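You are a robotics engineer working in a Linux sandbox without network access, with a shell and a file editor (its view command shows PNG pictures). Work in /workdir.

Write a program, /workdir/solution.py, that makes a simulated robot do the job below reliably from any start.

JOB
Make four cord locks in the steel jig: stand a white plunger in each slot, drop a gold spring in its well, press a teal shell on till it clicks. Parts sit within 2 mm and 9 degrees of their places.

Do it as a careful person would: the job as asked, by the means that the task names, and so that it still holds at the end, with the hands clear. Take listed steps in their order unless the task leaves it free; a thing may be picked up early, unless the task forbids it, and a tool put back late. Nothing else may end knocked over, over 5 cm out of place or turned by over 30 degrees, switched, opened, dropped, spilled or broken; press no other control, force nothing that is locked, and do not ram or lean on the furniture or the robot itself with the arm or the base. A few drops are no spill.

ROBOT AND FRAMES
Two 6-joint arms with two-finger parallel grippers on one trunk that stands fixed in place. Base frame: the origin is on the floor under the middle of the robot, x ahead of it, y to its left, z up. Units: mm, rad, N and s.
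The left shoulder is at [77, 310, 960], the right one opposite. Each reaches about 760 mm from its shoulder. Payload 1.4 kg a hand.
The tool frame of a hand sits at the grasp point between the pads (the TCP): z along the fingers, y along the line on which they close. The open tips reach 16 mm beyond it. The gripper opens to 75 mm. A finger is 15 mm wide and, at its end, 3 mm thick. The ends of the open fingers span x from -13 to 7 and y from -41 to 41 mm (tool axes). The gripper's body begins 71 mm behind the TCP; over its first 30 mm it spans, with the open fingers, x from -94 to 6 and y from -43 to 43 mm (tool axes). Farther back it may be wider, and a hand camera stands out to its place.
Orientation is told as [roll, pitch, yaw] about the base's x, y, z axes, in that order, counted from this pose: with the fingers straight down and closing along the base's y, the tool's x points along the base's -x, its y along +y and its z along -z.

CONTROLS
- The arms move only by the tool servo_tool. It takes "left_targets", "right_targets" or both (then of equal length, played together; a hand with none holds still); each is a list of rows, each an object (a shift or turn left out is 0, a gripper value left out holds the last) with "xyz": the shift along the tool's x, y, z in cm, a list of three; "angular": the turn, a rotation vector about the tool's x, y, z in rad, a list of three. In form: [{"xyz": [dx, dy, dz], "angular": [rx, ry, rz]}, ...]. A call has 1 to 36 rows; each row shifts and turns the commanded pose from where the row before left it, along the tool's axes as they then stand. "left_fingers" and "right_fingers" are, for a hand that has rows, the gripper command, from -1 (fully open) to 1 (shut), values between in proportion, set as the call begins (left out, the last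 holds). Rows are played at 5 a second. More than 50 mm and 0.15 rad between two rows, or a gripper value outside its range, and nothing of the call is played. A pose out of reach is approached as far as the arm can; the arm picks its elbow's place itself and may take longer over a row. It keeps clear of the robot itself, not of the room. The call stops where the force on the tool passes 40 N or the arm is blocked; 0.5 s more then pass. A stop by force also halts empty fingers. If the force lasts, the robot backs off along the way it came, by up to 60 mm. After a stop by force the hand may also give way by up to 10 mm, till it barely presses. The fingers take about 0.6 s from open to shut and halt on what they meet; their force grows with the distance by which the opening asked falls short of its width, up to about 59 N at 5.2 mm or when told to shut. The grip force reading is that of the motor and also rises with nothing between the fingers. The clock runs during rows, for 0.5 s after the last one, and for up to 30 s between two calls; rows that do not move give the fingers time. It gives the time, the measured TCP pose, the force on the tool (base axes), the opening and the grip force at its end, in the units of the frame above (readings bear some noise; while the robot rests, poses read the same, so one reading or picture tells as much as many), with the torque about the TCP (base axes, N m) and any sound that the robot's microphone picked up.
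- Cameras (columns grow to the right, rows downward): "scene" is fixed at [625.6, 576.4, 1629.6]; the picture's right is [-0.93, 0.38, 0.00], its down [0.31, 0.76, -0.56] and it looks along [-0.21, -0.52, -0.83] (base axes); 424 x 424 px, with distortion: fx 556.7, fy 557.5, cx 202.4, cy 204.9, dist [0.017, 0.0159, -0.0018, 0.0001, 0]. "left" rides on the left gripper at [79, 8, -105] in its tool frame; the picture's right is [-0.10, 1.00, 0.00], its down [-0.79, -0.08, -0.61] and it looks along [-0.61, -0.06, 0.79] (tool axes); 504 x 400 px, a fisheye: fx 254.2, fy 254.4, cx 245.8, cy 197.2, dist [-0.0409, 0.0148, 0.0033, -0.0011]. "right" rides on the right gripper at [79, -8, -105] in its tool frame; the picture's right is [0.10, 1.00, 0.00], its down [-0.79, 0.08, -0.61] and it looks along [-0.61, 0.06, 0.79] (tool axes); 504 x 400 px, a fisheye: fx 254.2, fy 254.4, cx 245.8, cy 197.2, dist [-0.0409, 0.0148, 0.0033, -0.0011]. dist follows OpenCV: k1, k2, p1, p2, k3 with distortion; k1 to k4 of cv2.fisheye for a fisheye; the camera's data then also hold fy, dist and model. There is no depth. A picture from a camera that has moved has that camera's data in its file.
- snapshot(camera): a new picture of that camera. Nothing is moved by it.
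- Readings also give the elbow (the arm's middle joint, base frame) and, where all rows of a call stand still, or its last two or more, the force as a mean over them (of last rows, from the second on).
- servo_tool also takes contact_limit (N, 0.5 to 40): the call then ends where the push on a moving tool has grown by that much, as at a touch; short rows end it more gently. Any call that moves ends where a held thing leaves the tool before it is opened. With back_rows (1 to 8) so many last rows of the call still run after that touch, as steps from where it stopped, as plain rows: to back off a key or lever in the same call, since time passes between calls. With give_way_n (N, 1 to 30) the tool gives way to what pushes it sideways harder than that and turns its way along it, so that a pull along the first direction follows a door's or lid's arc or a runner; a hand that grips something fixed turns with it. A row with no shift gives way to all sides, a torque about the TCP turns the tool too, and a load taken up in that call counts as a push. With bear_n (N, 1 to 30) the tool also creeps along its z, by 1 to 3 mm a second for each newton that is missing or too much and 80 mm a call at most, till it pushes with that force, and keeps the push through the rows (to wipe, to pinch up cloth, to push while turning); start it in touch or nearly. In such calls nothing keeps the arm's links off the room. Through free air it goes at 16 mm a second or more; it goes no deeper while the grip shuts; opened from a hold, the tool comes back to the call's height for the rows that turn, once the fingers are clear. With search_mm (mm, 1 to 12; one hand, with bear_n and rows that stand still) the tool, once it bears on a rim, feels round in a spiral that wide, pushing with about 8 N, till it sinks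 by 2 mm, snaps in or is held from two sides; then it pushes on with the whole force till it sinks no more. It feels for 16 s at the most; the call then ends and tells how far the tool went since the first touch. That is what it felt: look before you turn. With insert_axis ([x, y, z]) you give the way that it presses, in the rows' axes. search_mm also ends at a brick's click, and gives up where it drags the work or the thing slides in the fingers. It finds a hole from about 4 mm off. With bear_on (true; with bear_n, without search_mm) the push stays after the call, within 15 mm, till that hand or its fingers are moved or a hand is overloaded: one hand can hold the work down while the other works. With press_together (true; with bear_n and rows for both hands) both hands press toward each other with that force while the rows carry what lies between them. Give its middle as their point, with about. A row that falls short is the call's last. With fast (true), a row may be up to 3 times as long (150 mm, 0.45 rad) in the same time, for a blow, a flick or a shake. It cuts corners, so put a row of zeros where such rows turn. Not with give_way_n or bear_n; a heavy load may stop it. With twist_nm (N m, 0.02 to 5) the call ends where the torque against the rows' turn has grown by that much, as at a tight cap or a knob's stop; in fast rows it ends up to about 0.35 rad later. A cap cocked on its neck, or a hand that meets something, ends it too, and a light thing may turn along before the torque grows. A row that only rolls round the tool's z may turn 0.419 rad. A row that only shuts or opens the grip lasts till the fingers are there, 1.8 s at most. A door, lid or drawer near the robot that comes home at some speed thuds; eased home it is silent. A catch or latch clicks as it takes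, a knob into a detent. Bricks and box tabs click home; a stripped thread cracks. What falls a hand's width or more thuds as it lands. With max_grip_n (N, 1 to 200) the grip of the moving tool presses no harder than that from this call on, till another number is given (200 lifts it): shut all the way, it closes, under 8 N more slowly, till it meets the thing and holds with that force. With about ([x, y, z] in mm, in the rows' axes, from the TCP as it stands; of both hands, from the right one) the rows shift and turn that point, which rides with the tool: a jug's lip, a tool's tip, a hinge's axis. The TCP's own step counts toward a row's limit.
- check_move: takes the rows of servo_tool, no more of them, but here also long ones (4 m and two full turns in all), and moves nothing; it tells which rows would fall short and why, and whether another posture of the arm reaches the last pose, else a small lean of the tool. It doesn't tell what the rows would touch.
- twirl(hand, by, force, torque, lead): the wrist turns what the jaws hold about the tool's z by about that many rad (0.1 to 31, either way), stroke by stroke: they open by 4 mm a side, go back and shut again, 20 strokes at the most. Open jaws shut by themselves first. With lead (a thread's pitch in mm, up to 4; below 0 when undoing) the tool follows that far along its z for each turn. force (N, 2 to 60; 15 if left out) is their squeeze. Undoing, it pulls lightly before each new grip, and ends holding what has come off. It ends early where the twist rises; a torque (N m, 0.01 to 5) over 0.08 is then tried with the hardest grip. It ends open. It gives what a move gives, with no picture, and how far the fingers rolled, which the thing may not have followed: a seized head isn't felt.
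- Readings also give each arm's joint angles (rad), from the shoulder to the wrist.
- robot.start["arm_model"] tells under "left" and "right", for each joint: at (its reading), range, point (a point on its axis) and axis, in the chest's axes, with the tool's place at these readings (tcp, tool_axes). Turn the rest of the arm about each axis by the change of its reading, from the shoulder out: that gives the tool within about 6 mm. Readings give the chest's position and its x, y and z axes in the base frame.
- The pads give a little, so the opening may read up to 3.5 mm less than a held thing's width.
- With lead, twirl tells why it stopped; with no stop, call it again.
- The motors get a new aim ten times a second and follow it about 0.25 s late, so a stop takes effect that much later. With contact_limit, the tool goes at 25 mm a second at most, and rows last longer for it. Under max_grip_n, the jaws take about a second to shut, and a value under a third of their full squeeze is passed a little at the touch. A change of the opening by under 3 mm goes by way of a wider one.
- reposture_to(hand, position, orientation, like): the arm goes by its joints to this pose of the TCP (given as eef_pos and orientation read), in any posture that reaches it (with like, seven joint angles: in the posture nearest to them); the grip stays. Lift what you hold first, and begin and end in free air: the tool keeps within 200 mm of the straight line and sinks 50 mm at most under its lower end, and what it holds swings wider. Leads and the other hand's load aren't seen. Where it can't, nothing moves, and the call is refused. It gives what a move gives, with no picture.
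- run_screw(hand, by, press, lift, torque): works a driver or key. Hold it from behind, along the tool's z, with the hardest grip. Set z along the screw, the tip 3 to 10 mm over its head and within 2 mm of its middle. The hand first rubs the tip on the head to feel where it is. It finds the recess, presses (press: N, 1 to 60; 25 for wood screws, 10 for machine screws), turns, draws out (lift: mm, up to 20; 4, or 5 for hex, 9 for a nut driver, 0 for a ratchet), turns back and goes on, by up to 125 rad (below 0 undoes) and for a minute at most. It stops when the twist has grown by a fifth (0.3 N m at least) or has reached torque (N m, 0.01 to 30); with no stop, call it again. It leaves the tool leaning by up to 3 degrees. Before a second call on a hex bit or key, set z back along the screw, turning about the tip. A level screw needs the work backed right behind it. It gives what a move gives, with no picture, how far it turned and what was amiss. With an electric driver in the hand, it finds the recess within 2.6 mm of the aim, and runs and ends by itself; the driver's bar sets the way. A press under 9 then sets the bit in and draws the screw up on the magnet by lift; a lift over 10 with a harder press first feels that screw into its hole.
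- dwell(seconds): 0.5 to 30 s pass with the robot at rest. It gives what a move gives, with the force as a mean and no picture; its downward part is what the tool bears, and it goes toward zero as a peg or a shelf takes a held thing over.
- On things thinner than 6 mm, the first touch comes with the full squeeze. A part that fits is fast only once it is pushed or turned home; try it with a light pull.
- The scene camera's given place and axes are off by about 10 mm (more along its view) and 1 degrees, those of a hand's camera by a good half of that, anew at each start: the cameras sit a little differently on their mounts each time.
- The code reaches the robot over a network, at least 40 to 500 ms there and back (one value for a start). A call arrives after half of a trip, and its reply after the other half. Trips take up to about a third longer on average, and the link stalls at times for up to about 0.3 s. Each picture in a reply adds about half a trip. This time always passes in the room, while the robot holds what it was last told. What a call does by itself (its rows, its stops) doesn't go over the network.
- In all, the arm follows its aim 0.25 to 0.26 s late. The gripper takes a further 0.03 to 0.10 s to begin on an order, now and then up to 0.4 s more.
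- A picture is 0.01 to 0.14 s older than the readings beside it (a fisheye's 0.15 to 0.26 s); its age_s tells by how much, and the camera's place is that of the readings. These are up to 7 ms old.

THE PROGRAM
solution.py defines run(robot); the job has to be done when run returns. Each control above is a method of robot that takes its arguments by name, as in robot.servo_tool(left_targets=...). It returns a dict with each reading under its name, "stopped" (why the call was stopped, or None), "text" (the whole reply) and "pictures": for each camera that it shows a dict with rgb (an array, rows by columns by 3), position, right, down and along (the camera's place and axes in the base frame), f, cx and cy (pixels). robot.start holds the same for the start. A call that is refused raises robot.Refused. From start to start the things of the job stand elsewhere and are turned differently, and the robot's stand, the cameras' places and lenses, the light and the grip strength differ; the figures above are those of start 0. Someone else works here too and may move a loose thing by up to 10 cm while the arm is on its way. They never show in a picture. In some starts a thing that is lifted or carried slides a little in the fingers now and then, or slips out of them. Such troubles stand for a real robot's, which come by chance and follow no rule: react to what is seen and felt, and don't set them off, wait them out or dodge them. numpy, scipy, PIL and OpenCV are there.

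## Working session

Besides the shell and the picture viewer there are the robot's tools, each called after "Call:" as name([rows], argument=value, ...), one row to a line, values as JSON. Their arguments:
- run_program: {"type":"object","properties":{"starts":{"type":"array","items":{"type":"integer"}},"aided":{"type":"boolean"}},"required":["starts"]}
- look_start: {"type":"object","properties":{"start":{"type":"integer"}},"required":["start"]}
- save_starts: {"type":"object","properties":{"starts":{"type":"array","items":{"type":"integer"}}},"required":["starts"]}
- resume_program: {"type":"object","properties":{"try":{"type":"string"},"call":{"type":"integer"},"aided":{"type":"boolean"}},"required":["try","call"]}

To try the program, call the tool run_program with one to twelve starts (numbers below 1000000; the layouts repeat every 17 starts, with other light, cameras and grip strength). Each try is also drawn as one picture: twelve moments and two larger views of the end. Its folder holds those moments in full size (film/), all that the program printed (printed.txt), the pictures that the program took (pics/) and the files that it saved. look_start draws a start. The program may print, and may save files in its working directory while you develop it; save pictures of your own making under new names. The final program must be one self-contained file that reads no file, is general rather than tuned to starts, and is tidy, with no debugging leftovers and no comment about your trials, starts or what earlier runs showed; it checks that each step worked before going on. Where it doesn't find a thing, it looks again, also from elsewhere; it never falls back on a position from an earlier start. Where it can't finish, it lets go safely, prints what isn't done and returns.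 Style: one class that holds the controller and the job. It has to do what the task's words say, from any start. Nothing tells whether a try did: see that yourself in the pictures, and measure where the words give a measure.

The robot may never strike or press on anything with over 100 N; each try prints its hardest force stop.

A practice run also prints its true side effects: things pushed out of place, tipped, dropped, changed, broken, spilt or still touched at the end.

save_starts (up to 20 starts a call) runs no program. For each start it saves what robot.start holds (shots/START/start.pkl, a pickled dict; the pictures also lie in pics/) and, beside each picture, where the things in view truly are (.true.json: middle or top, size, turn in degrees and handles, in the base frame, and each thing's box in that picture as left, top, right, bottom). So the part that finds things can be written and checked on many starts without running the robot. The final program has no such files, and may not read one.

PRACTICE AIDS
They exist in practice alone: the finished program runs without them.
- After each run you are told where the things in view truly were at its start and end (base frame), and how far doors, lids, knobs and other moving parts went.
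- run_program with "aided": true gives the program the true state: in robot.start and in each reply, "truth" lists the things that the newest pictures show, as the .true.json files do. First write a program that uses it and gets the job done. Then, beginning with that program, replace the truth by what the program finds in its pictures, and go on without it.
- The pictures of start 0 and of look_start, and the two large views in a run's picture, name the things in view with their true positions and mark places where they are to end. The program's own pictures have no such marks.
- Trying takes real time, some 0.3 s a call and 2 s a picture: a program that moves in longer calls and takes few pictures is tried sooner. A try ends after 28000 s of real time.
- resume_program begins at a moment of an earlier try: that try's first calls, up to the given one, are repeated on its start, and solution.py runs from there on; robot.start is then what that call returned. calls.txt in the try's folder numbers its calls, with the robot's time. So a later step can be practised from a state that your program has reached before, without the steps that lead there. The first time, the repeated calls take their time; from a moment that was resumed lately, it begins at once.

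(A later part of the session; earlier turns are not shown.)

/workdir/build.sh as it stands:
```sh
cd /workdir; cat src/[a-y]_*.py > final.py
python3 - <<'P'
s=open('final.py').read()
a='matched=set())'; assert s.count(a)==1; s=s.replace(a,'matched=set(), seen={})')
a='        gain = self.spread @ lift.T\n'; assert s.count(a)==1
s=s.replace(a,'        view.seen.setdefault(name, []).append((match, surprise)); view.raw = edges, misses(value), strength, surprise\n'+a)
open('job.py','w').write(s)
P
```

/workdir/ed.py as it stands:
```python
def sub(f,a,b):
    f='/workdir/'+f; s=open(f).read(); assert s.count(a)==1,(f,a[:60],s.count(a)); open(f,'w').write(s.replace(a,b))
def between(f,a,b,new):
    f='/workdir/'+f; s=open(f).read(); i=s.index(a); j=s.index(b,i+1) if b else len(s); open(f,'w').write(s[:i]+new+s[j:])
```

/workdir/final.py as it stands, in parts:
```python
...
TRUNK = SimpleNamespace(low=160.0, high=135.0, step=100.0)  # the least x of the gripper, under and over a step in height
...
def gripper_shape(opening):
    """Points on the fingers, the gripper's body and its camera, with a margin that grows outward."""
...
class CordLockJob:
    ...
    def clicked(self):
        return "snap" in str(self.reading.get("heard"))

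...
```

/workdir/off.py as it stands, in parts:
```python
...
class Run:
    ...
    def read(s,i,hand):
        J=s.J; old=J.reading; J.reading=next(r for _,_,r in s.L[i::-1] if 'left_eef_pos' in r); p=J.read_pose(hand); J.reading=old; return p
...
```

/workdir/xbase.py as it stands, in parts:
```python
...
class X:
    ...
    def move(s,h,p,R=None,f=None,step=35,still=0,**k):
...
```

```bash
cd /workdir && cat src/e_z_loose.py; sed -n 1,75p src/f_motion.py
```

```text
    # ---------------------------------------------------------------- the table

    def solids(self):
        """The fixtures and the parts that stand in them, each as a frame and two corners of a box."""
        return [(self.fixture_pose(name), corners) for name, size in FIXTURES.items()
                for corners in [(BOX - UP) * size[:3]] + [corners for _, corners in self.standing(name)]]

    def cast(self, eye, rays):
        """How far rays go, and what they meet: 0 the table, 1 the side of a known thing, 2 its top."""
        depth, face = (self.state[TABLE_STATE] - eye[..., 2]) / np.minimum(rays[..., 2], -0.01), 0
        for (centre, axes), corners in self.solids():
            low, high = ((corner - (eye - centre) @ axes) / (rays @ axes + 1e-9) for corner in corners)
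            enter, leave = np.minimum(low, high).max(-1), np.maximum(low, high).min(-1)
            meets = (enter > 0) & (enter < np.minimum(leave, depth))
            depth, face = np.where(meets, enter, depth), np.where(meets, 1 + (enter == high[..., 2]), face)
        return depth, face

    def level(self, points):
        """Height of the table or the known thing under these points."""
        return 2000 - self.cast(points * [1, 1, 0] + 2000 * UP, -UP)[0]

    def gaps(self, points):
        """How far points lie beside each fixture."""
        poses = [self.fixture_pose(name) for name in FIXTURES]
        return np.array([np.linalg.norm(np.maximum(np.abs((points - centre) @ axes)[..., :2] - np.divide(size[:2], 2), 0), axis=-1)
                         for (centre, axes), size in zip(poses, FIXTURES.values())])

    def nearest_fixture(self, point):
        return list(FIXTURES)[np.argmin(self.gaps(point))]

    def balance(self, view, camera):
        """A picture's depths, the faces that it shows, its colours with the fixtures grey, and the table's colour."""
        rays = self.rays(view, camera, np.moveaxis(np.indices(view.free.shape)[::-1], 0, -1))
        depth, faces = self.cast(camera[0], rays)
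        image, fixture, near = cv2.GaussianBlur(view.image, (0, 0), 0.7), faces > 0, (view.free > 0) & (rays[..., 2] < -0.3)
        if (fixture & near).sum() > 300:
            grey = np.median(image[fixture & near], 0) + 1
            image = np.float32(image * grey.mean() / grey)
        around = near & ~fixture & (cv2.dilate(np.uint8(fixture), np.ones((41, 41))) > 0)
        return depth, faces, image, np.median(image[around if around.sum() > 1000 else near], 0)

    def chart_clutter(self):
        """Map how high other things may stand: up to where the pictures show bare table behind them."""
        ground = np.moveaxis(np.mgrid[2:CHART:5, 2 - CHART:CHART:5, 0:1][..., 0], 0, -1) + self.state[TABLE_STATE] * UP
        points = ground + np.arange(0, CLUTTER, 10.0)[:, None, None, None] * UP
        gaps = self.gaps(ground).min(0)
        bare, count = 0.02 * (gaps < 45), 0.02
        for view in self.overviews:
            camera = self.camera_at(view.hand, view.posture, self.state)
            depth, faces, image, table = self.balance(view, camera)
            tint, usual = (colour - colour.mean(-1, keepdims=True) for colour in (image, table))
            wood = (unit(tint) @ unit(usual) > 0.94) & (tint @ usual / (image.mean(-1) + 20) > 0.4 * usual @ usual / (table.mean() + 20))
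            shown = view.free * ~ndimage.binary_dilation(faces, iterations=3) * np.minimum(1, 250 / depth) ** 3
            values = sample(np.float32(np.dstack([wood * shown, shown])), self.project(view, camera, points))
            bare, count = bare + values[..., 0], count + values[..., 1]
        heights = ndimage.grey_opening(10 * np.cumprod(bare / count < 0.4, 0).sum(0) * (gaps > 9), 2)
        self.clutter = cv2.dilate(np.kron(heights, np.ones((5, 5))).astype(np.float32), np.ones((7, 7)))

    def chart_relief(self):
        """Map the heights of the table, the fixtures and the parts in them, one cell a millimetre."""
        self.relief = np.full_like(self.clutter, self.state[TABLE_STATE])
        for (centre, axes), corners in self.solids():
            cells = (centre + np.array(list(product(*corners.T))) @ axes.T)[:, 1::-1] + [CHART, 0]
            cv2.fillConvexPoly(self.relief, cv2.convexHull(np.int32(np.round(8 * cells))), centre[2] + corners[1, 2], shift=3)

    @staticmethod
    def charted(chart, points):
        cells = np.clip(np.round(points[..., :2] + [0, CHART]).astype(int), 0, np.subtract(chart.shape, 1))
        return chart[cells[..., 0], cells[..., 1]]

    def overlap(self, pose, opening):
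        """How far the gripper has to rise to clear the table, the fixtures and the parts in them."""
        points = pose[0] + gripper_shape(opening) @ pose[1].T
        return max(0.0, 0.4 + (self.charted(self.relief, points) - points[:, 2]).max())

    def free_spots(self):
        """Points among the fixtures where the table is bare."""
        ground = np.mgrid[:CHART:10, -CHART:CHART:10, 0:1].reshape(3, -1).T + self.state[TABLE_STATE] * UP
        gaps = self.gaps(ground).min(0)
        near = ground[gaps < 30, :2]
        among = Delaunay(near).find_simplex(ground[:, :2]) >= 0
        return ground[among & (gaps > 28) & (gaps < 110) & (self.charted(cv2.dilate(self.clutter, np.ones((51, 51))), ground) == 0)]

    # ---------------------------------------------------------------- finding loose parts

    def evidence(self, view, name, place):
        """Layers of a picture: how like the part a pixel is, whether it counts, its depth, tone and edge direction."""
        anchor = self.nearest_fixture(place)
        camera = compose(self.fixture_pose(anchor), self.camera_on(view, anchor, view.state))
        depth, faces, image, table = self.balance(view, camera)
        tones, (red, green, blue), counts = np.log(image + 20), np.moveaxis(image, -1, 0), view.free.copy()

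        def usual(layer, size):
            low, span = layer.min(), np.ptp(layer) + 1e-6
            return low + cv2.medianBlur(np.uint8((layer - low) / span * 255 + 0.5), size) * span / 255

        if name == "shell":
            like = (np.minimum(green, 1.2 * blue) - red) / (green + 25) / 0.2 - 0.4
        elif name == "spring":
            yellow = image @ unit(np.cross([1, 1, 1], table)) / (green + 60) * (red > 0.9 * green)
            like = (yellow - np.maximum(usual(yellow, 21), -0.005)) / 0.04 - 0.15
        else:
            seams = cv2.morphologyEx(np.uint8(faces), cv2.MORPH_GRADIENT, np.ones((5, 5))) > 0
            white, counts = tones.min(-1), counts * ~seams
            nearest = (ndimage.distance_transform_edt((faces != face) | (counts == 0), None, False, True) for face in range(3))
            lighter = white - np.choose(faces, [usual(white[tuple(index)], 61) for index in nearest])
            like = np.minimum(lighter / 0.25 - 0.2, (0.6 - np.ptp(tones, axis=-1)) / 0.2)
        for fixture in ("jig", name):
            for kind, corners in self.standing(fixture):
                if kind == name:
                    self.fill_hull(counts, view, relative(camera, self.fixture_pose(fixture)), list(product(*corners.T)))
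        layers = np.dstack([np.clip(like, 0, 1), counts, depth, tones.mean(-1), edge_field(view.image, 0.8)])
        return SimpleNamespace(view=view, camera=camera, layers=np.float32(layers))

    def read_layers(self, sight, layers, points):
        """The layers at points in the room, with no count for points that a fixture hides, and their pixels."""
        pixels = self.project(sight.view, sight.camera, points)
        values = sample(layers, pixels)
        values[..., 1] *= np.clip((values[..., 2] - np.linalg.norm(points - sight.camera[0], axis=-1) + 4) / 3, 0, 1)
        return values, pixels @ [1, 1j]

    def resemblance(self, sights, name, trials):
        """How well the pictures show a part for each of these trials."""
        ring, tangents, rounding, flat, marks = part_shape(name)
        axes, scores, weights = Rotation.from_euler("ZXY", trials[:, 3:]).as_matrix(), 0.0, 0.0
        for sight in sights:
            toward = unit(sight.camera[0] - trials[:, :3])
            if name == "spring":  # being round, it always faces the camera
                axes[..., 0] = unit(np.cross(toward, axes[..., 2]))
                axes[..., 1] = np.cross(axes[..., 2], axes[..., 0])
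            eye = np.einsum("ni,nij->nj", toward, axes)
            normals = np.cross(eye[:, None] * np.copysign(1, eye[:, None, 1:2]), tangents)
            lengths, normals = np.linalg.norm(normals, axis=-1) + 0.1, unit(normals)
            rim = ring + flat * np.tanh(6 * normals) + rounding * normals
            local = np.hstack([0.5 * rim, rim - 1.2 * normals, rim, rim + 1.6 * normals,
                               np.tile(marks[:, 1:].reshape(-1, 3), (len(trials), 1, 1))])
            values, pixels = self.read_layers(sight, sight.layers, trials[:, None, :3] + local @ axes.transpose(0, 2, 1))
            core, inner, edge, outer, spots = np.split(values, len(ring) * np.arange(1, 5), 1)
            across = np.exp(2j * np.angle(np.subtract(*np.split(pixels, len(ring) * np.arange(1, 5), 1)[1::2])))
            straight = edge[..., 4] * across.real + edge[..., 5] * across.imag
            weight = lengths / lengths.sum(1, keepdims=True) * np.minimum(inner[..., 1], edge[..., 1])
            score = 0.4 * core[..., 0] + 0.6 * inner[..., 0] - 0.7 * outer[..., 0] * outer[..., 1] + EDGE_TRUST[name] * straight
            spots = spots.reshape(len(trials), len(marks), 5, 6)
            around = np.minimum(np.sort(spots[:, :, 1:, 3])[..., 2], np.median(core[..., 3], 1)[:, None] + 0.12)  # no glints
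            darker = np.tanh((around - spots[:, :, 0, 3]) / 0.35)
            facing = np.clip((eye @ marks[:, 0].T - 0.2) / 0.4, 0, 1) * spots[:, :, 0, 1]
            scores = scores + (weight * (score + 0.25 * (facing * (darker - 0.4)).sum(1, keepdims=True))).sum(1)
            weights = weights + 0.3 + 0.7 * weight.sum(1)
        return scores / weights

    def refine(self, sights, name, trials, free, rounds=7, keep=8):
        """Improve the best of these trials by ever smaller random steps; its score, and the trial."""
        random = np.random.default_rng(0)
        for size in 0.72 ** np.arange(rounds + 1):
            scores = self.resemblance(sights, name, trials) - 0.12 * np.sin(2 * trials[:, 4]) ** 2
            best = trials[np.argsort(-scores)[:keep]]
            steps = random.normal(0, size * np.array(free), (30 * keep, 6)) * (random.random((30 * keep, 6)) < 0.7)
            trials = np.vstack([best, np.resize(best, steps.shape) + steps])
        return scores.max(), best[0]

    def candidates(self, sights, name, middle, radius):
        """Points about a place, clear of the clutter, where the pictures agree on something like the part."""
        steps = np.arange(-radius, radius + 1, 2.0)
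        ground = np.stack(np.broadcast_arrays(middle[0] + steps, middle[1] + steps[:, None], 0.0), -1)
        points = ground + (self.level(ground) + np.array([2.0, 6.0, 11.0, 16.0])[:, None, None])[..., None] * UP
        total, count = 0.0, 0.5
        for sight in sights:
            like, counts, depth = np.moveaxis(sight.layers[..., :3], -1, 0)
            if name == "plunger":
                like = (like + np.linalg.norm(sight.layers[..., 4:], axis=-1)) / 2
            blob = cv2.GaussianBlur(like * counts, (0, 0), PARTS[name][0] / 6 + 1)
            values = self.read_layers(sight, np.dstack([blob, counts, depth]), points)[0]
            total, count = total + np.sqrt(values[..., 0]) * values[..., 1], count + values[..., 1]
        score, points, found = (total / count * (self.charted(self.clutter, ground) == 0)).ravel(), points.reshape(-1, 3), []
        while len(found) < 14 and score.max() > 0.2:
            found.append(points[np.argmax(score)])
            score[np.linalg.norm((points - found[-1])[:, :2], axis=1) < 4 + PARTS[name][0] / 3] = 0
        return found

    def locate(self, sights, name, seeds):
        """The score and the trial of the likeliest loose part about these points."""
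        def possible(fit):
            centre, axes = trial_pose(fit[1])
            return centre[2] - extent(name, axes[2]) > self.state[TABLE_STATE] - 6 and not self.charted(self.clutter, centre)

        random, fits = np.random.default_rng(0), []
        for seed in seeds:
            trials = np.c_[random.normal(seed, 1 + PARTS[name][0] / 12, (1500, 3)), random.uniform(-np.pi, np.pi, (1500, 3))]
            standing, cocked, lying = np.split(trials, 3)
            standing[:, 4:], cocked[:, 4], lying[:, 4] = 0.0, 0.0, np.pi / 2
            lying[:, 2] = self.level(lying[:, :3]) + PARTS[name][1] / 2
            fits += [self.refine(sights, name, some, [2, 2, 2, 0.2, 0.05, 0.25], 2, 5) for some in (standing, cocked, lying)]
        fits = [self.refine(sights, name, trial + flip[None], [1.5, 1.5, 1.5, 0.15, 0.15, 0.25])
                for _, trial in sorted(filter(possible, fits), key=lambda fit: -fit[0])[:4] for flip in FLIPS]
        return max(filter(possible, fits), key=lambda fit: fit[0], default=(0.0, None))

    def settle(self, name, trial):
        """Correct a trial by what is known of how a part comes to rest."""
        trial = trial.copy()
        if name == "spring":
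            axis = trial_pose(trial)[1][:, 2]
            trial[3:] = heading_of(np.copysign(1, axis[2]) * axis), 0.0, np.arctan2(np.hypot(*axis[:2]), abs(axis[2]))
        square = np.round(trial[4:] / (np.pi / 2))
        rested = np.r_[trial[:4], square * np.pi / 2]
        if square[0] % 2:
            rested[5] = trial[5]
        rested[2] = self.level(trial[:3]) + extent(name, trial_pose(rested)[1][2])
        return rested if np.all(np.abs(rested - trial)[[2, 4, 5]] < [7.5 if square[0] % 2 == 0 else 5.0, 0.45, 0.45]) else trial

    def homes(self, name, slots):
        """The empty pockets and slots for a part, each with the trial of a part that stands there."""
        places = [("jig", slot, SEATED[name]) for slot in slots]
        places += [(name, pocket, -PARTS[name][3]) for pocket in range(4) if pocket not in self.stock[name]]
        return [(fixture, index, self.standing_trial(name, fixture, index, foot)) for fixture, index, foot in places]

    def standing_trial(self, name, fixture, index, foot):
        return np.r_[self.seat(fixture, index, foot + PARTS[name][2] / 2), self.yaw(fixture), 0.0, 0.0]

    # ---------------------------------------------------------------- motion

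    def play(self, hand, poses, opening=None, rest=1, **options):
        """Lead a hand through read poses, then let it rest."""
        arm, rows = self.arms[hand], []
        for before, after in zip([arm.command] + poses, poses):
            shift, axes = relative(after, before)
            rows.append({"xyz": (shift / 10).tolist(), "angular": turn_of(axes).tolist()})
        options[hand + "_targets"] = rows + [{"xyz": [0.0, 0.0, 0.0]}] * rest
        if opening is not None:
            options[hand + "_fingers"] = float(np.clip(1 - 2 * opening / MAX_OPENING, -1, 1))
        try:
            self.reading = self.robot.servo_tool(**options)
        except self.robot.Refused as refusal:
            raise Setback(f"a move of the {hand} arm was refused: {refusal}") from refusal
        if self.clicked():
            tips = compose(self.true_pose(hand), (GRIP, np.eye(3)))[0]
            self.latched.add(min(range(4), key=lambda slot: np.linalg.norm(self.seat("jig", slot) - tips)))
        arm.command = poses[-1] if poses else arm.command
        if self.reading["stopped"] or distance(arm.command, self.read_pose(hand)) > 35:
            arm.command = self.read_pose(hand)
        if arm.held and opening is None and self.reading[hand + "_opening"] < 1.0:
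            self.stray, arm.held = self.foot(hand), None
            raise Setback(f"a part slipped out of the {hand} hand")
        if self.reading["stopped"] and poses:
            raise Setback(f"the {hand} arm was stopped: {self.reading['stopped']}")

    def clicked(self):
        return "snap" in str(self.reading.get("heard"))

    def route(self, hand, goal, step=40.0):
        """Read poses from the last command to a goal: straight if near, else by the joints; a long way ends slowly."""
        arm, start = self.arms[hand], self.arms[hand].command
        first, last = self.solve(hand, start)[0], self.solve(hand, goal)[0]
        swing, shift = turn_of(start[1].T @ goal[1]), goal[0] - start[0]
        parts = np.linspace(0, 1, 2 + int(distance(start, goal) / min(step / 6, 2.5)))
        poses = [(start[0] + shift * part, start[1] @ turn(swing * part)) for part in parts]
        if np.abs(last - first).max() > 0.3 and (np.linalg.norm(shift[:2]) > 30 or np.linalg.norm(swing) > 0.3):
            for k in range(1, len(parts) - 1):
                position, axes = self.chain(arm, first + (last - first) * parts[k])[0]
                intrusion = max(0.0, TRUNK.high - (position[0] + gripper_shape(0.0) @ axes[0]).min())
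                berth = intrusion * min(1.0, 10 * parts[k], 10 - 10 * parts[k])
                poses[k] = np.array([position[0] + berth, position[1], poses[k][0][2]]), axes
        bends = np.abs(np.diff([self.solve(hand, pose)[0] for pose in poses], axis=0)).max(1)
        effort = np.cumsum([max(np.linalg.norm(a[0] - b[0]) / step, np.linalg.norm(turn_of(a[1].T @ b[1])) / 0.11, bend / 0.13)
                            for a, b, bend in zip(poses, poses[1:], bends)])
        marks = np.linspace(0, effort[-1], int(effort[-1]) + 2)[1:]
        if distance(start, goal) > 25 and step > 10:
            marks = np.r_[marks[:-1], effort[-1] - np.array([0.4, 0.12, 0.0]) * marks[0]]
        return [poses[1 + min(np.searchsorted(effort, mark), len(effort) - 1)] for mark in marks]

    def go(self, hand, true, step=40.0, rest=2, **options):
        """Move to a true pose."""
        goal = self.read_for(hand, true)
        if self.solve(hand, goal)[1] < -0.03:
            raise Setback(f"a pose is out of the {hand} arm's reach")
        poses = self.route(hand, goal, step)
        while len(poses) > 32:
            self.play(hand, poses[:24], rest=0)
            poses = poses[24:]
        self.play(hand, poses, rest=rest, **options)
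        if distance(goal, self.read_pose(hand)) > 60:
            raise Setback(f"the {hand} arm stops short of its goal")
        if rest:  # the robot tacitly cuts a command short that would bring the arm too near to itself
            arm, position = self.arms[hand], self.read_pose(hand)[0]
            arm.command = position + np.clip(arm.command[0] - position, [-3.0, -3.0, -LAG], [3.0, 3.0, -LAG]), arm.command[1]

    def shift(self, hand, vector, step=5.0, **options):
        """Shift a hand's command along a straight line."""
        position, axes = self.arms[hand].command
        count = int(np.linalg.norm(vector) / step) + 1
        self.play(hand, [(position + vector * k / count, axes) for k in range(1, count + 1)], **options)

    def steer(self, hand, true):
        """Shift the command by what the tool lacks of a true pose."""
```

```bash
cd /workdir && python3 - <<'P'
from ed import *
sub('src/f_motion.py','''        if arm.held and opening is None and self.reading[hand + "_opening"] < 1.0:
''','''        empty = opening is None and self.reading[hand + "_opening"] < 1.0
        if arm.held and (empty or "left the tool" in str(self.reading["stopped"])):
''')
sub('src/f_motion.py','''                intrusion = max(0.0, TRUNK.high - (position[0] + gripper_shape(0.0) @ axes[0]).min())
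                berth = intrusion * min(1.0, 10 * parts[k], 10 - 10 * parts[k])
''','''                intrusion = max(0.0, TRUNK.high - (position[0] + gripper_shape(0.0) @ axes[0]).min())
                berth = intrusion * min(1.0, 10 * parts[k], 10 - 10 * parts[k])  # swing wide of the robot's trunk
''')
sub('src/f_motion.py','''    def clicked(self):
''','''    def clicked(self):
        """Whether a shell was heard to latch during the last move."""
''')
P
sh build.sh && cp final.py solution.py && python3 -m pyflakes solution.py; python3 -c "import ast;ast.parse(open('solution.py').read())"; wc solution.py; awk 'length>135' solution.py | wc -l; grep -n "truth\|open(\|pickle\|debug\|start[0-9]" solution.py; rm -rf src_bak9; cp -r src src_bak9
```

```text
 1577 10846 88995 solution.py
1
python3.13: No module named pyflakes
```

Call:
run_program(starts=[1012,1013,1014,1015,1016,1017,1018,1019,1020,1021,1022,1023])

```text
start 1012: the program ran to its end; ended at 2468 s after 1122 calls; force stops 0; side effects: none; picture: runs/029_start1012/film.png
truly, at the start (base frame, mm): steel jig middle [365.0, 40.0, 750.0], turned -90.0 degrees; white plunger middle [240.0, 231.0, 762.0], turned -95.0 degrees; white plunger middle [235.0, 171.0, 762.0], turned -95.0 degrees; white plunger middle [288.0, 226.0, 762.0], turned -95.0 degrees; white plunger middle [282.0, 167.0, 762.0], turned -95.0 degrees; teal shell middle [338.0, -139.0, 763.0], turned -107.0 degrees; teal shell middle [320.0, -196.0, 763.0], turned -107.0 degrees; teal shell middle [384.0, -153.0, 763.0], turned -107.0 degrees; teal shell middle [366.0, -211.0, 763.0], turned -107.0 degrees; lid middle [510.0, 100.0, 799.0], turned 98.0 degrees; plunger holder middle [261.0, 199.0,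 749.0], turned -95.0 degrees; spring holder middle [282.0, 50.0, 749.0], turned -76.0 degrees; lidded box for finished locks middle [510.0, 100.0, 770.0], turned 98.0 degrees; shell holder middle [352.0, -175.0, 749.0], turned -107.0 degrees; finished teal lock middle [245.0, -120.0, 746.0], turned -78.0 degrees; clear bag of shells middle [597.0, 408.0, 752.0]
truly, at the end (base frame, mm): steel jig middle [365.0, 40.0, 750.0], turned -90.0 degrees; white plunger middle [240.0, 231.0, 762.0], turned -95.0 degrees; gold spring middle [269.0, 103.0, 760.0], turned 104.0 degrees; white plunger middle [235.0, 171.0, 762.0], turned -95.0 degrees; white plunger middle [288.0, 226.0, 762.0], turned -95.0 degrees; white plunger middle [282.0, 167.0, 762.0], turned -95.0 degrees; gold spring middle [295.0, -2.0, 760.0], turned -46.0 degrees; teal shell middle [338.0, -139.0, 763.0], turned -110.0 degrees; teal shell middle [320.0, -196.0, 763.0], turned -108.0 degrees; teal shell middle [384.0, -154.0, 763.0], turned -108.0 degrees; teal shell middle [366.0, -210.0, 763.0], turned -108.0 degrees; plunger holder middle [261.0, 199.0, 749.0], turned -95.0 degrees; shell holder middle [352.0, -175.0, 749.0], turned -108.0 degrees; finished teal lock middle [242.0, -119.0, 746.0], turned -76.0 degrees; clear bag of shells middle [597.0, 408.0, 752.0]
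Setback: the fingers closed to 10.2 mm on a plunger.
Setback: a plunger is lost.
Setback: the fingers closed to 10.4 mm on a plunger.
Setback: a plunger is lost.
Setback: the fingers closed to 10.4 mm on a plunger.
Setback: the left hand does not get to a plunger.
Setback: the fingers closed to 0.0 mm on a plunger.
Setback: a plunger is lost.
Setback: the fingers closed to 10.9 mm on a plunger.
Setback: a plunger is lost.
Not done: slot 1 lacks its plunger, spring, shell.
Not done: slot 2 lacks its plunger, spring, shell.
Not done: slot 3 lacks its plunger, spring, shell.
Not done: slot 4 lacks its plunger, spring, shell.

start 1013: the program ran to its end; ended at 2869 s after 1385 calls; force stops 0; side effects: none; picture: runs/029_start1013/film.png
truly, at the start (base frame, mm): steel jig middle [365.0, -10.0, 750.0], turned -90.0 degrees; white plunger middle [302.0, 216.0, 762.0], turned -114.0 degrees; white plunger middle [277.0, 162.0, 762.0], turned -114.0 degrees; white plunger middle [346.0, 197.0, 762.0], turned -114.0 degrees; white plunger middle [321.0, 142.0, 762.0], turned -114.0 degrees; teal shell middle [308.0, -204.0, 763.0], turned -90.0 degrees; teal shell middle [308.0, -264.0, 763.0], turned -90.0 degrees; teal shell middle [356.0, -203.0, 763.0], turned -90.0 degrees; teal shell middle [356.0, -263.0, 763.0], turned -90.0 degrees; shell holder middle [332.0, -233.0, 749.0], turned -90.0 degrees; spring holder middle [274.0, -7.0, 749.0], turned -91.0 degrees; finished teal lock middle [245.0, -170.0, 746.0], turned -78.0 degrees; plunger holder middle [312.0, 179.0, 749.0], turned -114.0 degrees; lid middle [510.0, 50.0, 799.0], turned 98.0 degrees; lidded box for finished locks middle [510.0, 50.0, 770.0], turned 98.0 degrees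; ink pad middle [570.0, -250.0, 748.0], turned 90.0 degrees
truly, at the end (base frame, mm): steel jig middle [365.0, -10.0, 750.0], turned -90.0 degrees; white plunger middle [302.0, 216.0, 762.0], turned -114.0 degrees; gold spring middle [275.0, 47.0, 760.0], turned 89.0 degrees; white plunger middle [277.0, 162.0, 762.0], turned -114.0 degrees; gold spring middle [275.0, 11.0, 760.0], turned 159.0 degrees; white plunger middle [346.0, 197.0, 762.0], turned -114.0 degrees; gold spring middle [274.0, -25.0, 760.0], turned -131.0 degrees; white plunger middle [321.0, 142.0, 762.0], turned -114.0 degrees; gold spring middle [274.0, -61.0, 760.0], turned -61.0 degrees; teal shell middle [308.0, -204.0, 763.0], turned -89.0 degrees; teal shell middle [307.0, -264.0, 763.0], turned -91.0 degrees; teal shell middle [356.0, -203.0, 763.0], turned -90.0 degrees; teal shell middle [355.0, -263.0, 763.0], turned -91.0 degrees; shell holder middle [332.0, -234.0, 749.0], turned -90.0 degrees; plunger holder middle [312.0, 179.0, 749.0], turned -114.0 degrees; finished teal lock middle [245.0, -170.0, 746.0], turned -78.0 degrees
Setback: the fingers closed to 10.5 mm on a plunger.
Setback: a plunger is lost.
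Setback: the fingers closed to 10.2 mm on a plunger.
Setback: a plunger is lost.
Setback: the fingers closed to 10.4 mm on a plunger.
Setback: the right arm stops short of its goal.
Setback: the right arm stops short of its goal.
Setback: the right arm stops short of its goal.
Setback: the right arm stops short of its goal.
Setback: the right arm stops short of its goal.
Setback: the right arm stops short of its goal.
Setback: the right arm stops short of its goal.
Setback: the right arm stops short of its goal.
Setback: the right arm stops short of its goal.
Setback: the right arm stops short of its goal.
Setback: the right arm stops short of its goal.
Setback: the fingers closed to 10.4 mm on a plunger.
Setback: a plunger is lost.
Not done: slot 1 lacks its plunger, spring, shell.
Not done: slot 2 lacks its plunger, spring, shell.
Not done: slot 3 lacks its plunger, spring, shell.
Not done: slot 4 lacks its plunger, spring, shell.

start 1014: the program ran to its end; ended at 675 s after 621 calls; force stops 0; side effects: none; picture: runs/029_start1014/film.png
truly, at the start (base frame, mm): steel jig middle [515.0, -60.0, 750.0], turned -90.0 degrees; white plunger middle [453.0, 138.0, 762.0], turned -72.0 degrees; white plunger middle [472.0, 81.0, 762.0], turned -72.0 degrees; white plunger middle [499.0, 153.0, 762.0], turned -72.0 degrees; white plunger middle [518.0, 96.0, 762.0], turned -72.0 degrees; teal shell middle [558.0, -228.0, 763.0], turned -111.0 degrees; teal shell middle [537.0, -284.0, 763.0], turned -111.0 degrees; teal shell middle [603.0, -245.0, 763.0], turned -111.0 degrees; teal shell middle [582.0, -301.0, 763.0], turned -111.0 degrees; finished teal lock middle [395.0, -220.0, 746.0], turned -78.0 degrees; narrow yellow prong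 middle [368.0, 513.0, 745.0], turned -94.0 degrees; spring holder middle [426.0, -114.0, 749.0], turned -108.0 degrees; shell holder middle [570.0, -264.0, 749.0], turned -111.0 degrees; plunger holder middle [485.0, 117.0, 749.0], turned -72.0 degrees; lid middle [660.0, 0.0, 799.0], turned 98.0 degrees; lidded box for finished locks middle [660.0, 0.0, 770.0], turned 98.0 degrees
truly, at the end (base frame, mm): steel jig middle [515.0, -60.0, 750.0], turned -90.0 degrees; white plunger middle [515.0, -37.0, 765.0], turned -90.0 degrees; gold spring middle [516.0, 9.0, 771.0], turned 88.0 degrees; white plunger middle [515.0, -129.0, 765.0], turned -90.0 degrees; gold spring middle [515.0, -38.0, 771.0], turned 159.0 degrees; white plunger middle [515.0, 9.0, 765.0], turned -90.0 degrees; gold spring middle [515.0, -83.0, 771.0], turned -117.0 degrees; white plunger middle [515.0, -83.0, 765.0], turned -90.0 degrees; gold spring middle [516.0, -129.0, 771.0], turned -104.0 degrees; teal shell middle [515.0, -83.0, 773.0], turned -90.0 degrees; teal shell middle [515.0, -129.0, 773.0], turned -89.0 degrees; teal shell middle [515.0, 9.0, 773.0], turned -90.0 degrees; teal shell middle [515.0, -37.0, 773.0], turned -89.0 degrees; narrow yellow prong middle [368.0, 513.0, 745.0], turned -94.0 degrees; finished teal lock middle [395.0, -220.0, 746.0], turned -78.0 degrees; shell holder middle [570.0, -264.0, 749.0], turned -111.0 degrees
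Setback: a pose is out of the left arm's reach.
All four cord locks are made.

start 1015: the program ran to its end; ended at 655 s after 527 calls; force stops 0; side effects: none; picture: runs/029_start1015/film.png
truly, at the start (base frame, mm): steel jig middle [415.0, 90.0, 750.0], turned -90.0 degrees; white plunger middle [320.0, 319.0, 762.0], turned -106.0 degrees; white plunger middle [304.0, 261.0, 762.0], turned -106.0 degrees; white plunger middle [366.0, 306.0, 762.0], turned -106.0 degrees; white plunger middle [350.0, 248.0, 762.0], turned -106.0 degrees; teal shell middle [447.0, -99.0, 763.0], turned -79.0 degrees; teal shell middle [459.0, -157.0, 763.0], turned -79.0 degrees; teal shell middle [494.0, -89.0, 763.0], turned -79.0 degrees; teal shell middle [506.0, -148.0, 763.0], turned -79.0 degrees; plunger holder middle [335.0, 283.0, 749.0], turned -106.0 degrees; spring holder middle [342.0, 117.0, 749.0], turned -79.0 degrees; lid middle [560.0, 150.0, 799.0], turned 98.0 degrees; lidded box for finished locks middle [560.0, 150.0, 770.0], turned 98.0 degrees; finished teal lock middle [295.0, -70.0, 746.0], turned -78.0 degrees; shell holder middle [477.0, -123.0, 749.0], turned -79.0 degrees; clear bag of shells middle [647.0, 458.0, 752.0]
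truly, at the end (base frame, mm): steel jig middle [415.0, 90.0, 750.0], turned -90.0 degrees; white plunger middle [415.0, 67.0, 765.0], turned 90.0 degrees; white plunger middle [415.0, 21.0, 765.0], turned 90.0 degrees; teal shell middle [415.0, 159.0, 773.0], turned -90.0 degrees; teal shell middle [415.0, 67.0, 773.0], turned -89.0 degrees; teal shell middle [415.0, 113.0, 773.0], turned -90.0 degrees; teal shell middle [415.0, 21.0, 773.0], turned -90.0 degrees; plunger holder middle [335.0, 283.0, 749.0], turned -106.0 degrees; narrow yellow prong middle [267.0, 663.0, 745.0], turned -94.0 degrees; spring holder middle [342.0, 118.0, 749.0], turned -79.0 degrees; clear bag of shells middle [647.0, 458.0, 752.0]
All four cord locks are made.

start 1016: the program ran to its end; ended at 862 s after 732 calls; force stops 0; side effects: none; picture: runs/029_start1016/film.png
truly, at the start (base frame, mm): steel jig middle [249.0, 287.0, 750.0], turned -101.0 degrees; white plunger middle [355.0, 230.0, 762.0], turned -96.0 degrees; white plunger middle [349.0, 171.0, 762.0], turned -96.0 degrees; white plunger middle [403.0, 225.0, 762.0], turned -96.0 degrees; white plunger middle [396.0, 165.0, 762.0], turned -96.0 degrees; teal shell middle [319.0, -100.0, 763.0], turned -64.0 degrees; teal shell middle [345.0, -154.0, 763.0], turned -64.0 degrees; teal shell middle [362.0, -79.0, 763.0], turned -64.0 degrees; teal shell middle [388.0, -133.0, 763.0], turned -64.0 degrees; finished teal lock middle [245.0, -120.0, 746.0], turned -78.0 degrees; plunger holder middle [376.0, 198.0, 749.0], turned -96.0 degrees; spring holder middle [252.0, 54.0, 749.0], turned -69.0 degrees; shell holder middle [354.0, -116.0, 749.0], turned -64.0 degrees; lid middle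 [510.0, 100.0, 799.0], turned 98.0 degrees; lidded box for finished locks middle [510.0, 100.0, 770.0], turned 98.0 degrees; clear bag of shells middle [597.0, 408.0, 752.0]
truly, at the end (base frame, mm): steel jig middle [249.0, 287.0, 750.0], turned -101.0 degrees; teal shell middle [244.0, 265.0, 773.0], turned -101.0 degrees; teal shell middle [235.0, 219.0, 773.0], turned -101.0 degrees; teal shell middle [254.0, 309.0, 773.0], turned 79.0 degrees; teal shell middle [263.0, 354.0, 773.0], turned 79.0 degrees; plunger holder middle [376.0, 198.0, 749.0], turned -96.0 degrees; clear bag of shells middle [597.0, 408.0, 752.0]; finished teal lock middle [245.0, -120.0, 746.0], turned -78.0 degrees; shell holder middle [354.0, -116.0, 749.0], turned -64.0 degrees; cord lock shell middle [654.0, 513.0, 743.0], turned 48.0 degrees
Setback: no spring is seen at slot 1.
Setback: the fingers closed to 0.0 mm on a spring.
All four cord locks are made.

start 1017: the program ran to its end; ended at 1002 s after 686 calls; force stops 0; side effects: none; picture: runs/029_start1017/film.png
truly, at the start (base frame, mm): steel jig middle [616.0, -130.0, 750.0], turned -1.0 degrees; white plunger middle [476.0, 114.0, 762.0], turned -76.0 degrees; white plunger middle [491.0, 56.0, 762.0], turned -76.0 degrees; white plunger middle [523.0, 126.0, 762.0], turned -76.0 degrees; white plunger middle [538.0, 67.0, 762.0], turned -76.0 degrees; teal shell middle [566.0, -240.0, 763.0], turned -113.0 degrees; teal shell middle [543.0, -296.0, 763.0], turned -113.0 degrees; teal shell middle [610.0, -259.0, 763.0], turned -113.0 degrees; teal shell middle [587.0, -314.0, 763.0], turned -113.0 degrees; narrow yellow prong middle [418.0, 513.0, 745.0], turned -94.0 degrees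; finished teal lock middle [445.0, -220.0, 746.0], turned -78.0 degrees; spring holder middle [474.0, -111.0, 749.0], turned -100.0 degrees; shell holder middle [576.0, -277.0, 749.0], turned -113.0 degrees; plunger holder middle [507.0, 91.0, 749.0], turned -76.0 degrees
truly, at the end (base frame, mm): steel jig middle [616.0, -130.0, 750.0], turned -1.0 degrees; white plunger middle [685.0, -130.0, 765.0], turned 179.0 degrees; gold spring middle [685.0, -130.0, 771.0], turned 57.0 degrees; white plunger middle [639.0, -130.0, 765.0], turned 179.0 degrees; white plunger middle [593.0, -129.0, 765.0], turned 179.0 degrees; white plunger middle [547.0, -129.0, 765.0], turned 0.0 degrees; teal shell middle [593.0, -129.0, 773.0], turned 180.0 degrees; teal shell middle [547.0, -129.0, 773.0], turned 180.0 degrees; teal shell middle [639.0, -130.0, 773.0], turned 180.0 degrees; teal shell middle [685.0, -130.0, 773.0], turned 179.0 degrees; narrow yellow prong middle [418.0, 513.0, 745.0], turned -94.0 degrees; finished teal lock middle [445.0, -220.0, 746.0], turned -78.0 degrees; shell holder middle [576.0, -277.0, 749.0], turned -113.0 degrees
All four cord locks are made.

start 1018: the program ran to its end; ended at 664 s after 532 calls; force stops 0; side effects: none; picture: runs/029_start1018/film.png
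truly, at the start (base frame, mm): steel jig middle [316.0, 336.0, 750.0], turned 97.0 degrees; white plunger middle [432.0, 352.0, 762.0], turned -112.0 degrees; white plunger middle [409.0, 296.0, 762.0], turned -112.0 degrees; white plunger middle [476.0, 333.0, 762.0], turned -112.0 degrees; white plunger middle [453.0, 278.0, 762.0], turned -112.0 degrees; teal shell middle [459.0, 42.0, 763.0], turned -59.0 degrees; teal shell middle [490.0, -9.0, 763.0], turned -59.0 degrees; teal shell middle [500.0, 67.0, 763.0], turned -59.0 degrees; teal shell middle [531.0, 16.0, 763.0], turned -59.0 degrees; plunger holder middle [442.0, 315.0, 749.0], turned -112.0 degrees; spring holder middle [347.0, 135.0, 749.0], turned -94.0 degrees; lid middle [610.0, 200.0, 799.0], turned 98.0 degrees; lidded box for finished locks middle [610.0, 200.0, 770.0], turned 98.0 degrees; finished teal lock middle [345.0, -20.0, 746.0], turned -78.0 degrees; narrow yellow prong middle [318.0, 713.0, 745.0], turned -94.0 degrees; shell holder middle [495.0, 29.0, 749.0], turned -59.0 degrees
truly, at the end (base frame, mm): steel jig middle [316.0, 336.0, 750.0], turned 97.0 degrees; white plunger middle [313.0, 359.0, 765.0], turned -82.0 degrees; white plunger middle [307.0, 405.0, 765.0], turned -83.0 degrees; white plunger middle [319.0, 313.0, 765.0], turned 98.0 degrees; white plunger middle [325.0, 267.0, 765.0], turned 98.0 degrees; teal shell middle [313.0, 359.0, 773.0], turned 98.0 degrees; teal shell middle [307.0, 405.0, 773.0], turned 98.0 degrees; teal shell middle [319.0, 313.0, 773.0], turned -82.0 degrees; teal shell middle [325.0, 267.0, 773.0], turned -82.0 degrees; plunger holder middle [443.0, 314.0, 749.0], turned -113.0 degrees; narrow yellow prong middle [318.0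, 713.0, 745.0], turned -94.0 degrees; spring holder middle [345.0, 133.0, 749.0], turned -94.0 degrees; lid middle [610.0, 200.0, 799.0], turned 98.0 degrees
All four cord locks are made.

start 1019: the program ran to its end; ended at 625 s after 540 calls; force stops 0; side effects: none; picture: runs/029_start1019/film.png
truly, at the start (base frame, mm): steel jig middle [515.0, -10.0, 750.0], turned -90.0 degrees; white plunger middle [392.0, 215.0, 762.0], turned -113.0 degrees; white plunger middle [369.0, 160.0, 762.0], turned -113.0 degrees; white plunger middle [437.0, 197.0, 762.0], turned -113.0 degrees; white plunger middle [414.0, 141.0, 762.0], turned -113.0 degrees; teal shell middle [484.0, -205.0, 763.0], turned -66.0 degrees; teal shell middle [509.0, -260.0, 763.0], turned -66.0 degrees; teal shell middle [527.0, -185.0, 763.0], turned -66.0 degrees; teal shell middle [552.0, -240.0, 763.0], turned -66.0 degrees; narrow yellow prong middle [368.0, 563.0, 745.0], turned -94.0 degrees; plunger holder middle [403.0, 178.0, 749.0], turned -113.0 degrees; finished teal lock middle [395.0, -170.0, 746.0], turned -78.0 degrees; shell holder middle [518.0, -223.0, 749.0], turned -66.0 degrees
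truly, at the end (base frame, mm): steel jig middle [515.0, -10.0, 750.0], turned -90.0 degrees; white plunger middle [515.0, 13.0, 765.0], turned 90.0 degrees; white plunger middle [515.0, -79.0, 765.0], turned -90.0 degrees; gold spring middle [515.0, 59.0, 771.0], turned 141.0 degrees; white plunger middle [515.0, 59.0, 765.0], turned 90.0 degrees; white plunger middle [515.0, -33.0, 765.0], turned -90.0 degrees; teal shell middle [515.0, -33.0, 773.0], turned 91.0 degrees; teal shell middle [515.0, 59.0, 773.0], turned 91.0 degrees; teal shell middle [515.0, -79.0, 773.0], turned 90.0 degrees; teal shell middle [515.0, 13.0, 773.0], turned 90.0 degrees; narrow yellow prong middle [368.0, 563.0, 745.0], turned -94.0 degrees; plunger holder middle [403.0, 178.0, 749.0], turned -113.0 degrees; finished teal lock middle [395.0, -170.0, 746.0], turned -78.0 degrees; shell holder middle [517.0, -223.0, 749.0], turned -64.0 degrees
All four cord locks are made.

start 1020: the program ran to its end; ended at 8168 s after 4496 calls; force stops 0; side effects: none; picture: runs/029_start1020/film.png
truly, at the start (base frame, mm): steel jig middle [590.0, -129.0, 750.0], turned -93.0 degrees; white plunger middle [456.0, 313.0, 762.0], turned -59.0 degrees; white plunger middle [487.0, 261.0, 762.0], turned -59.0 degrees; white plunger middle [497.0, 337.0, 762.0], turned -59.0 degrees; white plunger middle [528.0, 286.0, 762.0], turned -59.0 degrees; teal shell middle [479.0, -84.0, 763.0], turned -91.0 degrees; teal shell middle [478.0, -144.0, 763.0], turned -91.0 degrees; teal shell middle [527.0, -84.0, 763.0], turned -91.0 degrees; teal shell middle [526.0, -144.0, 763.0], turned -91.0 degrees; finished teal lock middle [395.0, -70.0, 746.0], turned -78.0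 degrees; shell holder middle [503.0, -114.0, 749.0], turned -91.0 degrees; narrow yellow prong middle [368.0, 663.0, 745.0], turned -94.0 degrees; plunger holder middle [492.0, 299.0, 749.0], turned -59.0 degrees; spring holder middle [560.0, 126.0, 749.0], turned -94.0 degrees
truly, at the end (base frame, mm): steel jig middle [590.0, -129.0, 750.0], turned -93.0 degrees; white plunger middle [465.0, -9.0, 749.0], turned -168.0 degrees; white plunger middle [465.0, 109.0, 749.0], turned -71.0 degrees; gold spring middle [586.0, -198.0, 771.0], turned 77.0 degrees; white plunger middle [587.0, -198.0, 765.0], turned -94.0 degrees; gold spring middle [695.0, 20.0, 742.0], turned 140.0 degrees; white plunger middle [522.0, 15.0, 749.0], turned -70.0 degrees; gold spring middle [480.0, 56.0, 742.0], turned -135.0 degrees; teal shell middle [479.0, -84.0, 763.0], turned -91.0 degrees; teal shell middle [478.0, -144.0, 763.0], turned -91.0 degrees; teal shell middle [527.0, -84.0, 763.0], turned -91.0 degrees; teal shell middle [587.0, -198.0, 773.0], turned -94.0 degrees; plunger holder middle [492.0, 299.0, 749.0], turned -59.0 degrees
here it was.
Setback: the spring fixture is not where it was.
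Setback: the spring fixture is not where it was.
Setback: the spring fixture is not where it was.
Setback: the spring fixture is not where it was.
Setback: the spring fixture is not where it was.
Setback: the spring fixture is not where it was.
Setback: the fingers closed to 0.2 mm on a spring.
Setback: the fingers closed to 0.1 mm on a spring.
Setback: the fingers closed to 0.0 mm on a spring.
Setback: the fingers closed to 0.0 mm on a spring.
Setback: the fingers closed to 0.0 mm on a spring.
Setback: the fingers closed to 0.0 mm on a spring.
Setback: the fingers closed to 0.0 mm on a spring.
Setback: the fingers closed to 0.0 mm on a spring.
Setback: the fingers closed to 0.0 mm on a spring.
Setback: the fingers closed to 0.1 mm on a spring.
Setback: the fingers closed to 0.3 mm on a spring.
Setback: the fingers closed to 0.2 mm on a spring.
Setback: the fingers closed to 0.2 mm on a spring.
Setback: the fingers closed to 0.2 mm on a spring.
Setback: the fingers closed to 0.1 mm on a spring.
Setback: the fingers closed to 0.0 mm on a spring.
Setback: the fingers closed to 0.0 mm on a spring.
Setback: the fingers closed to 0.0 mm on a spring.
Setback: the fingers closed to 0.2 mm on a spring.
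Setback: the fingers closed to 0.0 mm on a spring.
Setback: the fingers closed to 0.0 mm on a spring.
Setback: the fingers closed to 0.0 mm on a spring.
Setback: the fingers closed to 0.0 mm on a spring.
Setback: the fingers closed to 0.0 mm on a spring.
Setback: the fingers closed to 0.2 mm on a spring.
Setback: the fingers closed to 0.1 mm on a spring.
Setback: the fingers closed to 0.1 mm on a spring.
Setback: the fingers closed to 0.0 mm on a spring.
Setback: the fingers closed to 0.4 mm on a spring.
Setback: the fingers closed to 0.1 mm on a spring.
Setback: the fingers closed to 0.2 mm on a spring.
Setback: the fingers closed to 0.0 mm on a spring.
Setback: the fingers closed to 0.0 mm on a spring.
Setback: the fingers closed to 0.0 mm on a spring.
Setback: the fingers closed to 0.2 mm on a spring.
Setback: the fingers closed to 0.5 mm on a spring.
Setback: the fingers closed to 0.1 mm on a spring.
Setback: the fingers closed to 0.0 mm on a spring.
Setback: the fingers closed to 0.0 mm on a spring.
Setback: the fingers closed to 0.1 mm on a spring.
Not done: slot 2 lacks its plunger, spring, shell.
Not done: slot 3 lacks its plunger, spring, shell.
Not done: slot 4 lacks its plunger, spring, shell.

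start 1021: the program ran to its end; ended at 620 s after 522 calls; force stops 0; side effects: none; picture: runs/029_start1021/film.png
truly, at the start (base frame, mm): steel jig middle [415.0, 40.0, 750.0], turned -90.0 degrees; white plunger middle [277.0, 245.0, 762.0], turned -84.0 degrees; white plunger middle [283.0, 186.0, 762.0], turned -84.0 degrees; white plunger middle [324.0, 251.0, 762.0], turned -84.0 degrees; white plunger middle [331.0, 191.0, 762.0], turned -84.0 degrees; teal shell middle [447.0, -119.0, 763.0], turned -93.0 degrees; teal shell middle [444.0, -179.0, 763.0], turned -93.0 degrees; teal shell middle [495.0, -122.0, 763.0], turned -93.0 degrees; teal shell middle [492.0, -182.0, 763.0], turned -93.0 degrees; spring holder middle [361.0, 9.0, 749.0], turned -89.0 degrees; plunger holder middle [304.0, 218.0, 749.0], turned -84.0 degrees; finished teal lock middle [295.0, -120.0, 746.0], turned -78.0 degrees; lid middle [560.0, 100.0, 799.0], turned 98.0 degrees; lidded box for finished locks middle [560.0, 100.0, 770.0], turned 98.0 degrees; shell holder middle [470.0, -150.0, 749.0], turned -93.0 degrees; ink pad middle [620.0, -200.0, 748.0], turned 90.0 degrees
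truly, at the end (base frame, mm): steel jig middle [415.0, 40.0, 750.0], turned -90.0 degrees; white plunger middle [415.0, 17.0, 765.0], turned -90.0 degrees; gold spring middle [416.0, 18.0, 771.0], turned 87.0 degrees; white plunger middle [415.0, 109.0, 765.0], turned -90.0 degrees; gold spring middle [415.0, -30.0, 771.0], turned 159.0 degrees; white plunger middle [415.0, -29.0, 765.0], turned -91.0 degrees; gold spring middle [415.0, 109.0, 771.0], turned -119.0 degrees; white plunger middle [415.0, 63.0, 765.0], turned -90.0 degrees; gold spring middle [416.0, 63.0, 771.0], turned -64.0 degrees; teal shell middle [415.0, 109.0, 773.0], turned -91.0 degrees; teal shell middle [415.0, -29.0, 773.0], turned -91.0 degrees; teal shell middle [415.0, 63.0, 773.0], turned -91.0 degrees; teal shell middle [415.0, 17.0, 773.0], turned -91.0 degrees; plunger holder middle [304.0, 218.0, 749.0], turned -84.0 degrees; finished teal lock middle [295.0, -120.0, 746.0], turned -78.0 degrees; shell holder middle [470.0, -150.0, 749.0], turned -93.0 degrees
All four cord locks are made.

start 1022: the program ran to its end; ended at 697 s after 536 calls; force stops 0; side effects: none; picture: runs/029_start1022/film.png
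truly, at the start (base frame, mm): steel jig middle [415.0, -10.0, 750.0], turned -90.0 degrees; white plunger middle [352.0, 188.0, 762.0], turned -85.0 degrees; white plunger middle [358.0, 129.0, 762.0], turned -85.0 degrees; white plunger middle [400.0, 193.0, 762.0], turned -85.0 degrees; white plunger middle [406.0, 133.0, 762.0], turned -85.0 degrees; teal shell middle [405.0, -207.0, 763.0], turned -73.0 degrees; teal shell middle [423.0, -265.0, 763.0], turned -73.0 degrees; teal shell middle [451.0, -193.0, 763.0], turned -73.0 degrees; teal shell middle [469.0, -251.0, 763.0], turned -73.0 degrees; finished teal lock middle [295.0, -170.0, 746.0], turned -78.0 degrees; plunger holder middle [379.0, 161.0, 749.0], turned -85.0 degrees; spring holder middle [328.0, 15.0, 749.0], turned -64.0 degrees; shell holder middle [437.0, -229.0, 749.0], turned -73.0 degrees; lid middle [560.0, 50.0, 799.0], turned 98.0 degrees; lidded box for finished locks middle [560.0, 50.0, 770.0], turned 98.0 degrees; ink pad middle [620.0, -250.0, 748.0], turned 90.0 degrees
truly, at the end (base frame, mm): steel jig middle [415.0, -10.0, 750.0], turned -90.0 degrees; white plunger middle [415.0, 13.0, 765.0], turned -90.0 degrees; white plunger middle [415.0, -79.0, 765.0], turned -90.0 degrees; gold spring middle [415.0, 13.0, 771.0], turned 154.0 degrees; white plunger middle [415.0, -33.0, 765.0], turned -90.0 degrees; gold spring middle [415.0, -33.0, 771.0], turned -90.0 degrees; white plunger middle [415.0, 59.0, 765.0], turned -90.0 degrees; gold spring middle [415.0, 60.0, 771.0], turned -18.0 degrees; teal shell middle [415.0, -33.0, 773.0], turned -91.0 degrees; teal shell middle [415.0, 59.0, 773.0], turned 89.0 degrees; teal shell middle [415.0, 13.0, 773.0], turned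 -91.0 degrees; teal shell middle [415.0, -79.0, 773.0], turned 90.0 degrees; shell holder middle [437.0, -229.0, 749.0], turned -73.0 degrees; finished teal lock middle [295.0, -170.0, 746.0], turned -78.0 degrees; plunger holder middle [379.0, 161.0, 749.0], turned -85.0 degrees; clear bag of shells middle [647.0, 358.0, 752.0]
All four cord locks are made.

start 1023: the program ran to its end; ended at 600 s after 526 calls; force stops 0; side effects: none; picture: runs/029_start1023/film.png
truly, at the start (base frame, mm): steel jig middle [365.0, 40.0, 750.0], turned -90.0 degrees; white plunger middle [283.0, 287.0, 762.0], turned -110.0 degrees; white plunger middle [262.0, 231.0, 762.0], turned -110.0 degrees; white plunger middle [328.0, 271.0, 762.0], turned -110.0 degrees; white plunger middle [307.0, 214.0, 762.0], turned -110.0 degrees; teal shell middle [367.0, -103.0, 763.0], turned -97.0 degrees; teal shell middle [360.0, -162.0, 763.0], turned -97.0 degrees; teal shell middle [415.0, -108.0, 763.0], turned -97.0 degrees; teal shell middle [408.0, -168.0, 763.0], turned -97.0 degrees; plunger holder middle [295.0, 251.0, 749.0], turned -110.0 degrees; lid middle [510.0, 100.0, 799.0], turned 98.0 degrees; finished teal lock middle [245.0, -120.0, 746.0], turned -78.0 degrees; spring holder middle [306.0, -68.0, 749.0], turned -92.0 degrees; lidded box for finished locks middle [510.0, 100.0, 770.0], turned 98.0 degrees; shell holder middle [388.0, -135.0, 749.0], turned -97.0 degrees; CHECKED stamp middle [640.0, -80.0, 779.0], turned 100.0 degrees
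truly, at the end (base frame, mm): steel jig middle [365.0, 40.0, 750.0], turned -90.0 degrees; white plunger middle [365.0, 109.0, 765.0], turned 90.0 degrees; gold spring middle [364.0, 108.0, 771.0], turned 90.0 degrees; white plunger middle [365.0, 17.0, 765.0], turned 90.0 degrees; gold spring middle [365.0, -29.0, 771.0], turned 147.0 degrees; white plunger middle [365.0, 63.0, 765.0], turned 90.0 degrees; gold spring middle [365.0, 62.0, 771.0], turned -123.0 degrees; white plunger middle [365.0, -29.0, 765.0], turned 90.0 degrees; gold spring middle [365.0, 17.0, 771.0], turned -61.0 degrees; teal shell middle [365.0, 109.0, 773.0], turned -91.0 degrees; teal shell middle [365.0, 17.0, 773.0], turned -91.0 degrees; teal shell middle [365.0, -29.0, 773.0], turned -91.0 degrees; teal shell middle [365.0, 63.0, 773.0], turned -91.0 degrees; plunger holder middle [295.0, 251.0, 749.0], turned -110.0 degrees; finished teal lock middle [245.0, -120.0, 746.0], turned -78.0 degrees; shell holder middle [388.0, -135.0, 749.0], turned -97.0 degrees
All four cord locks are made.
```

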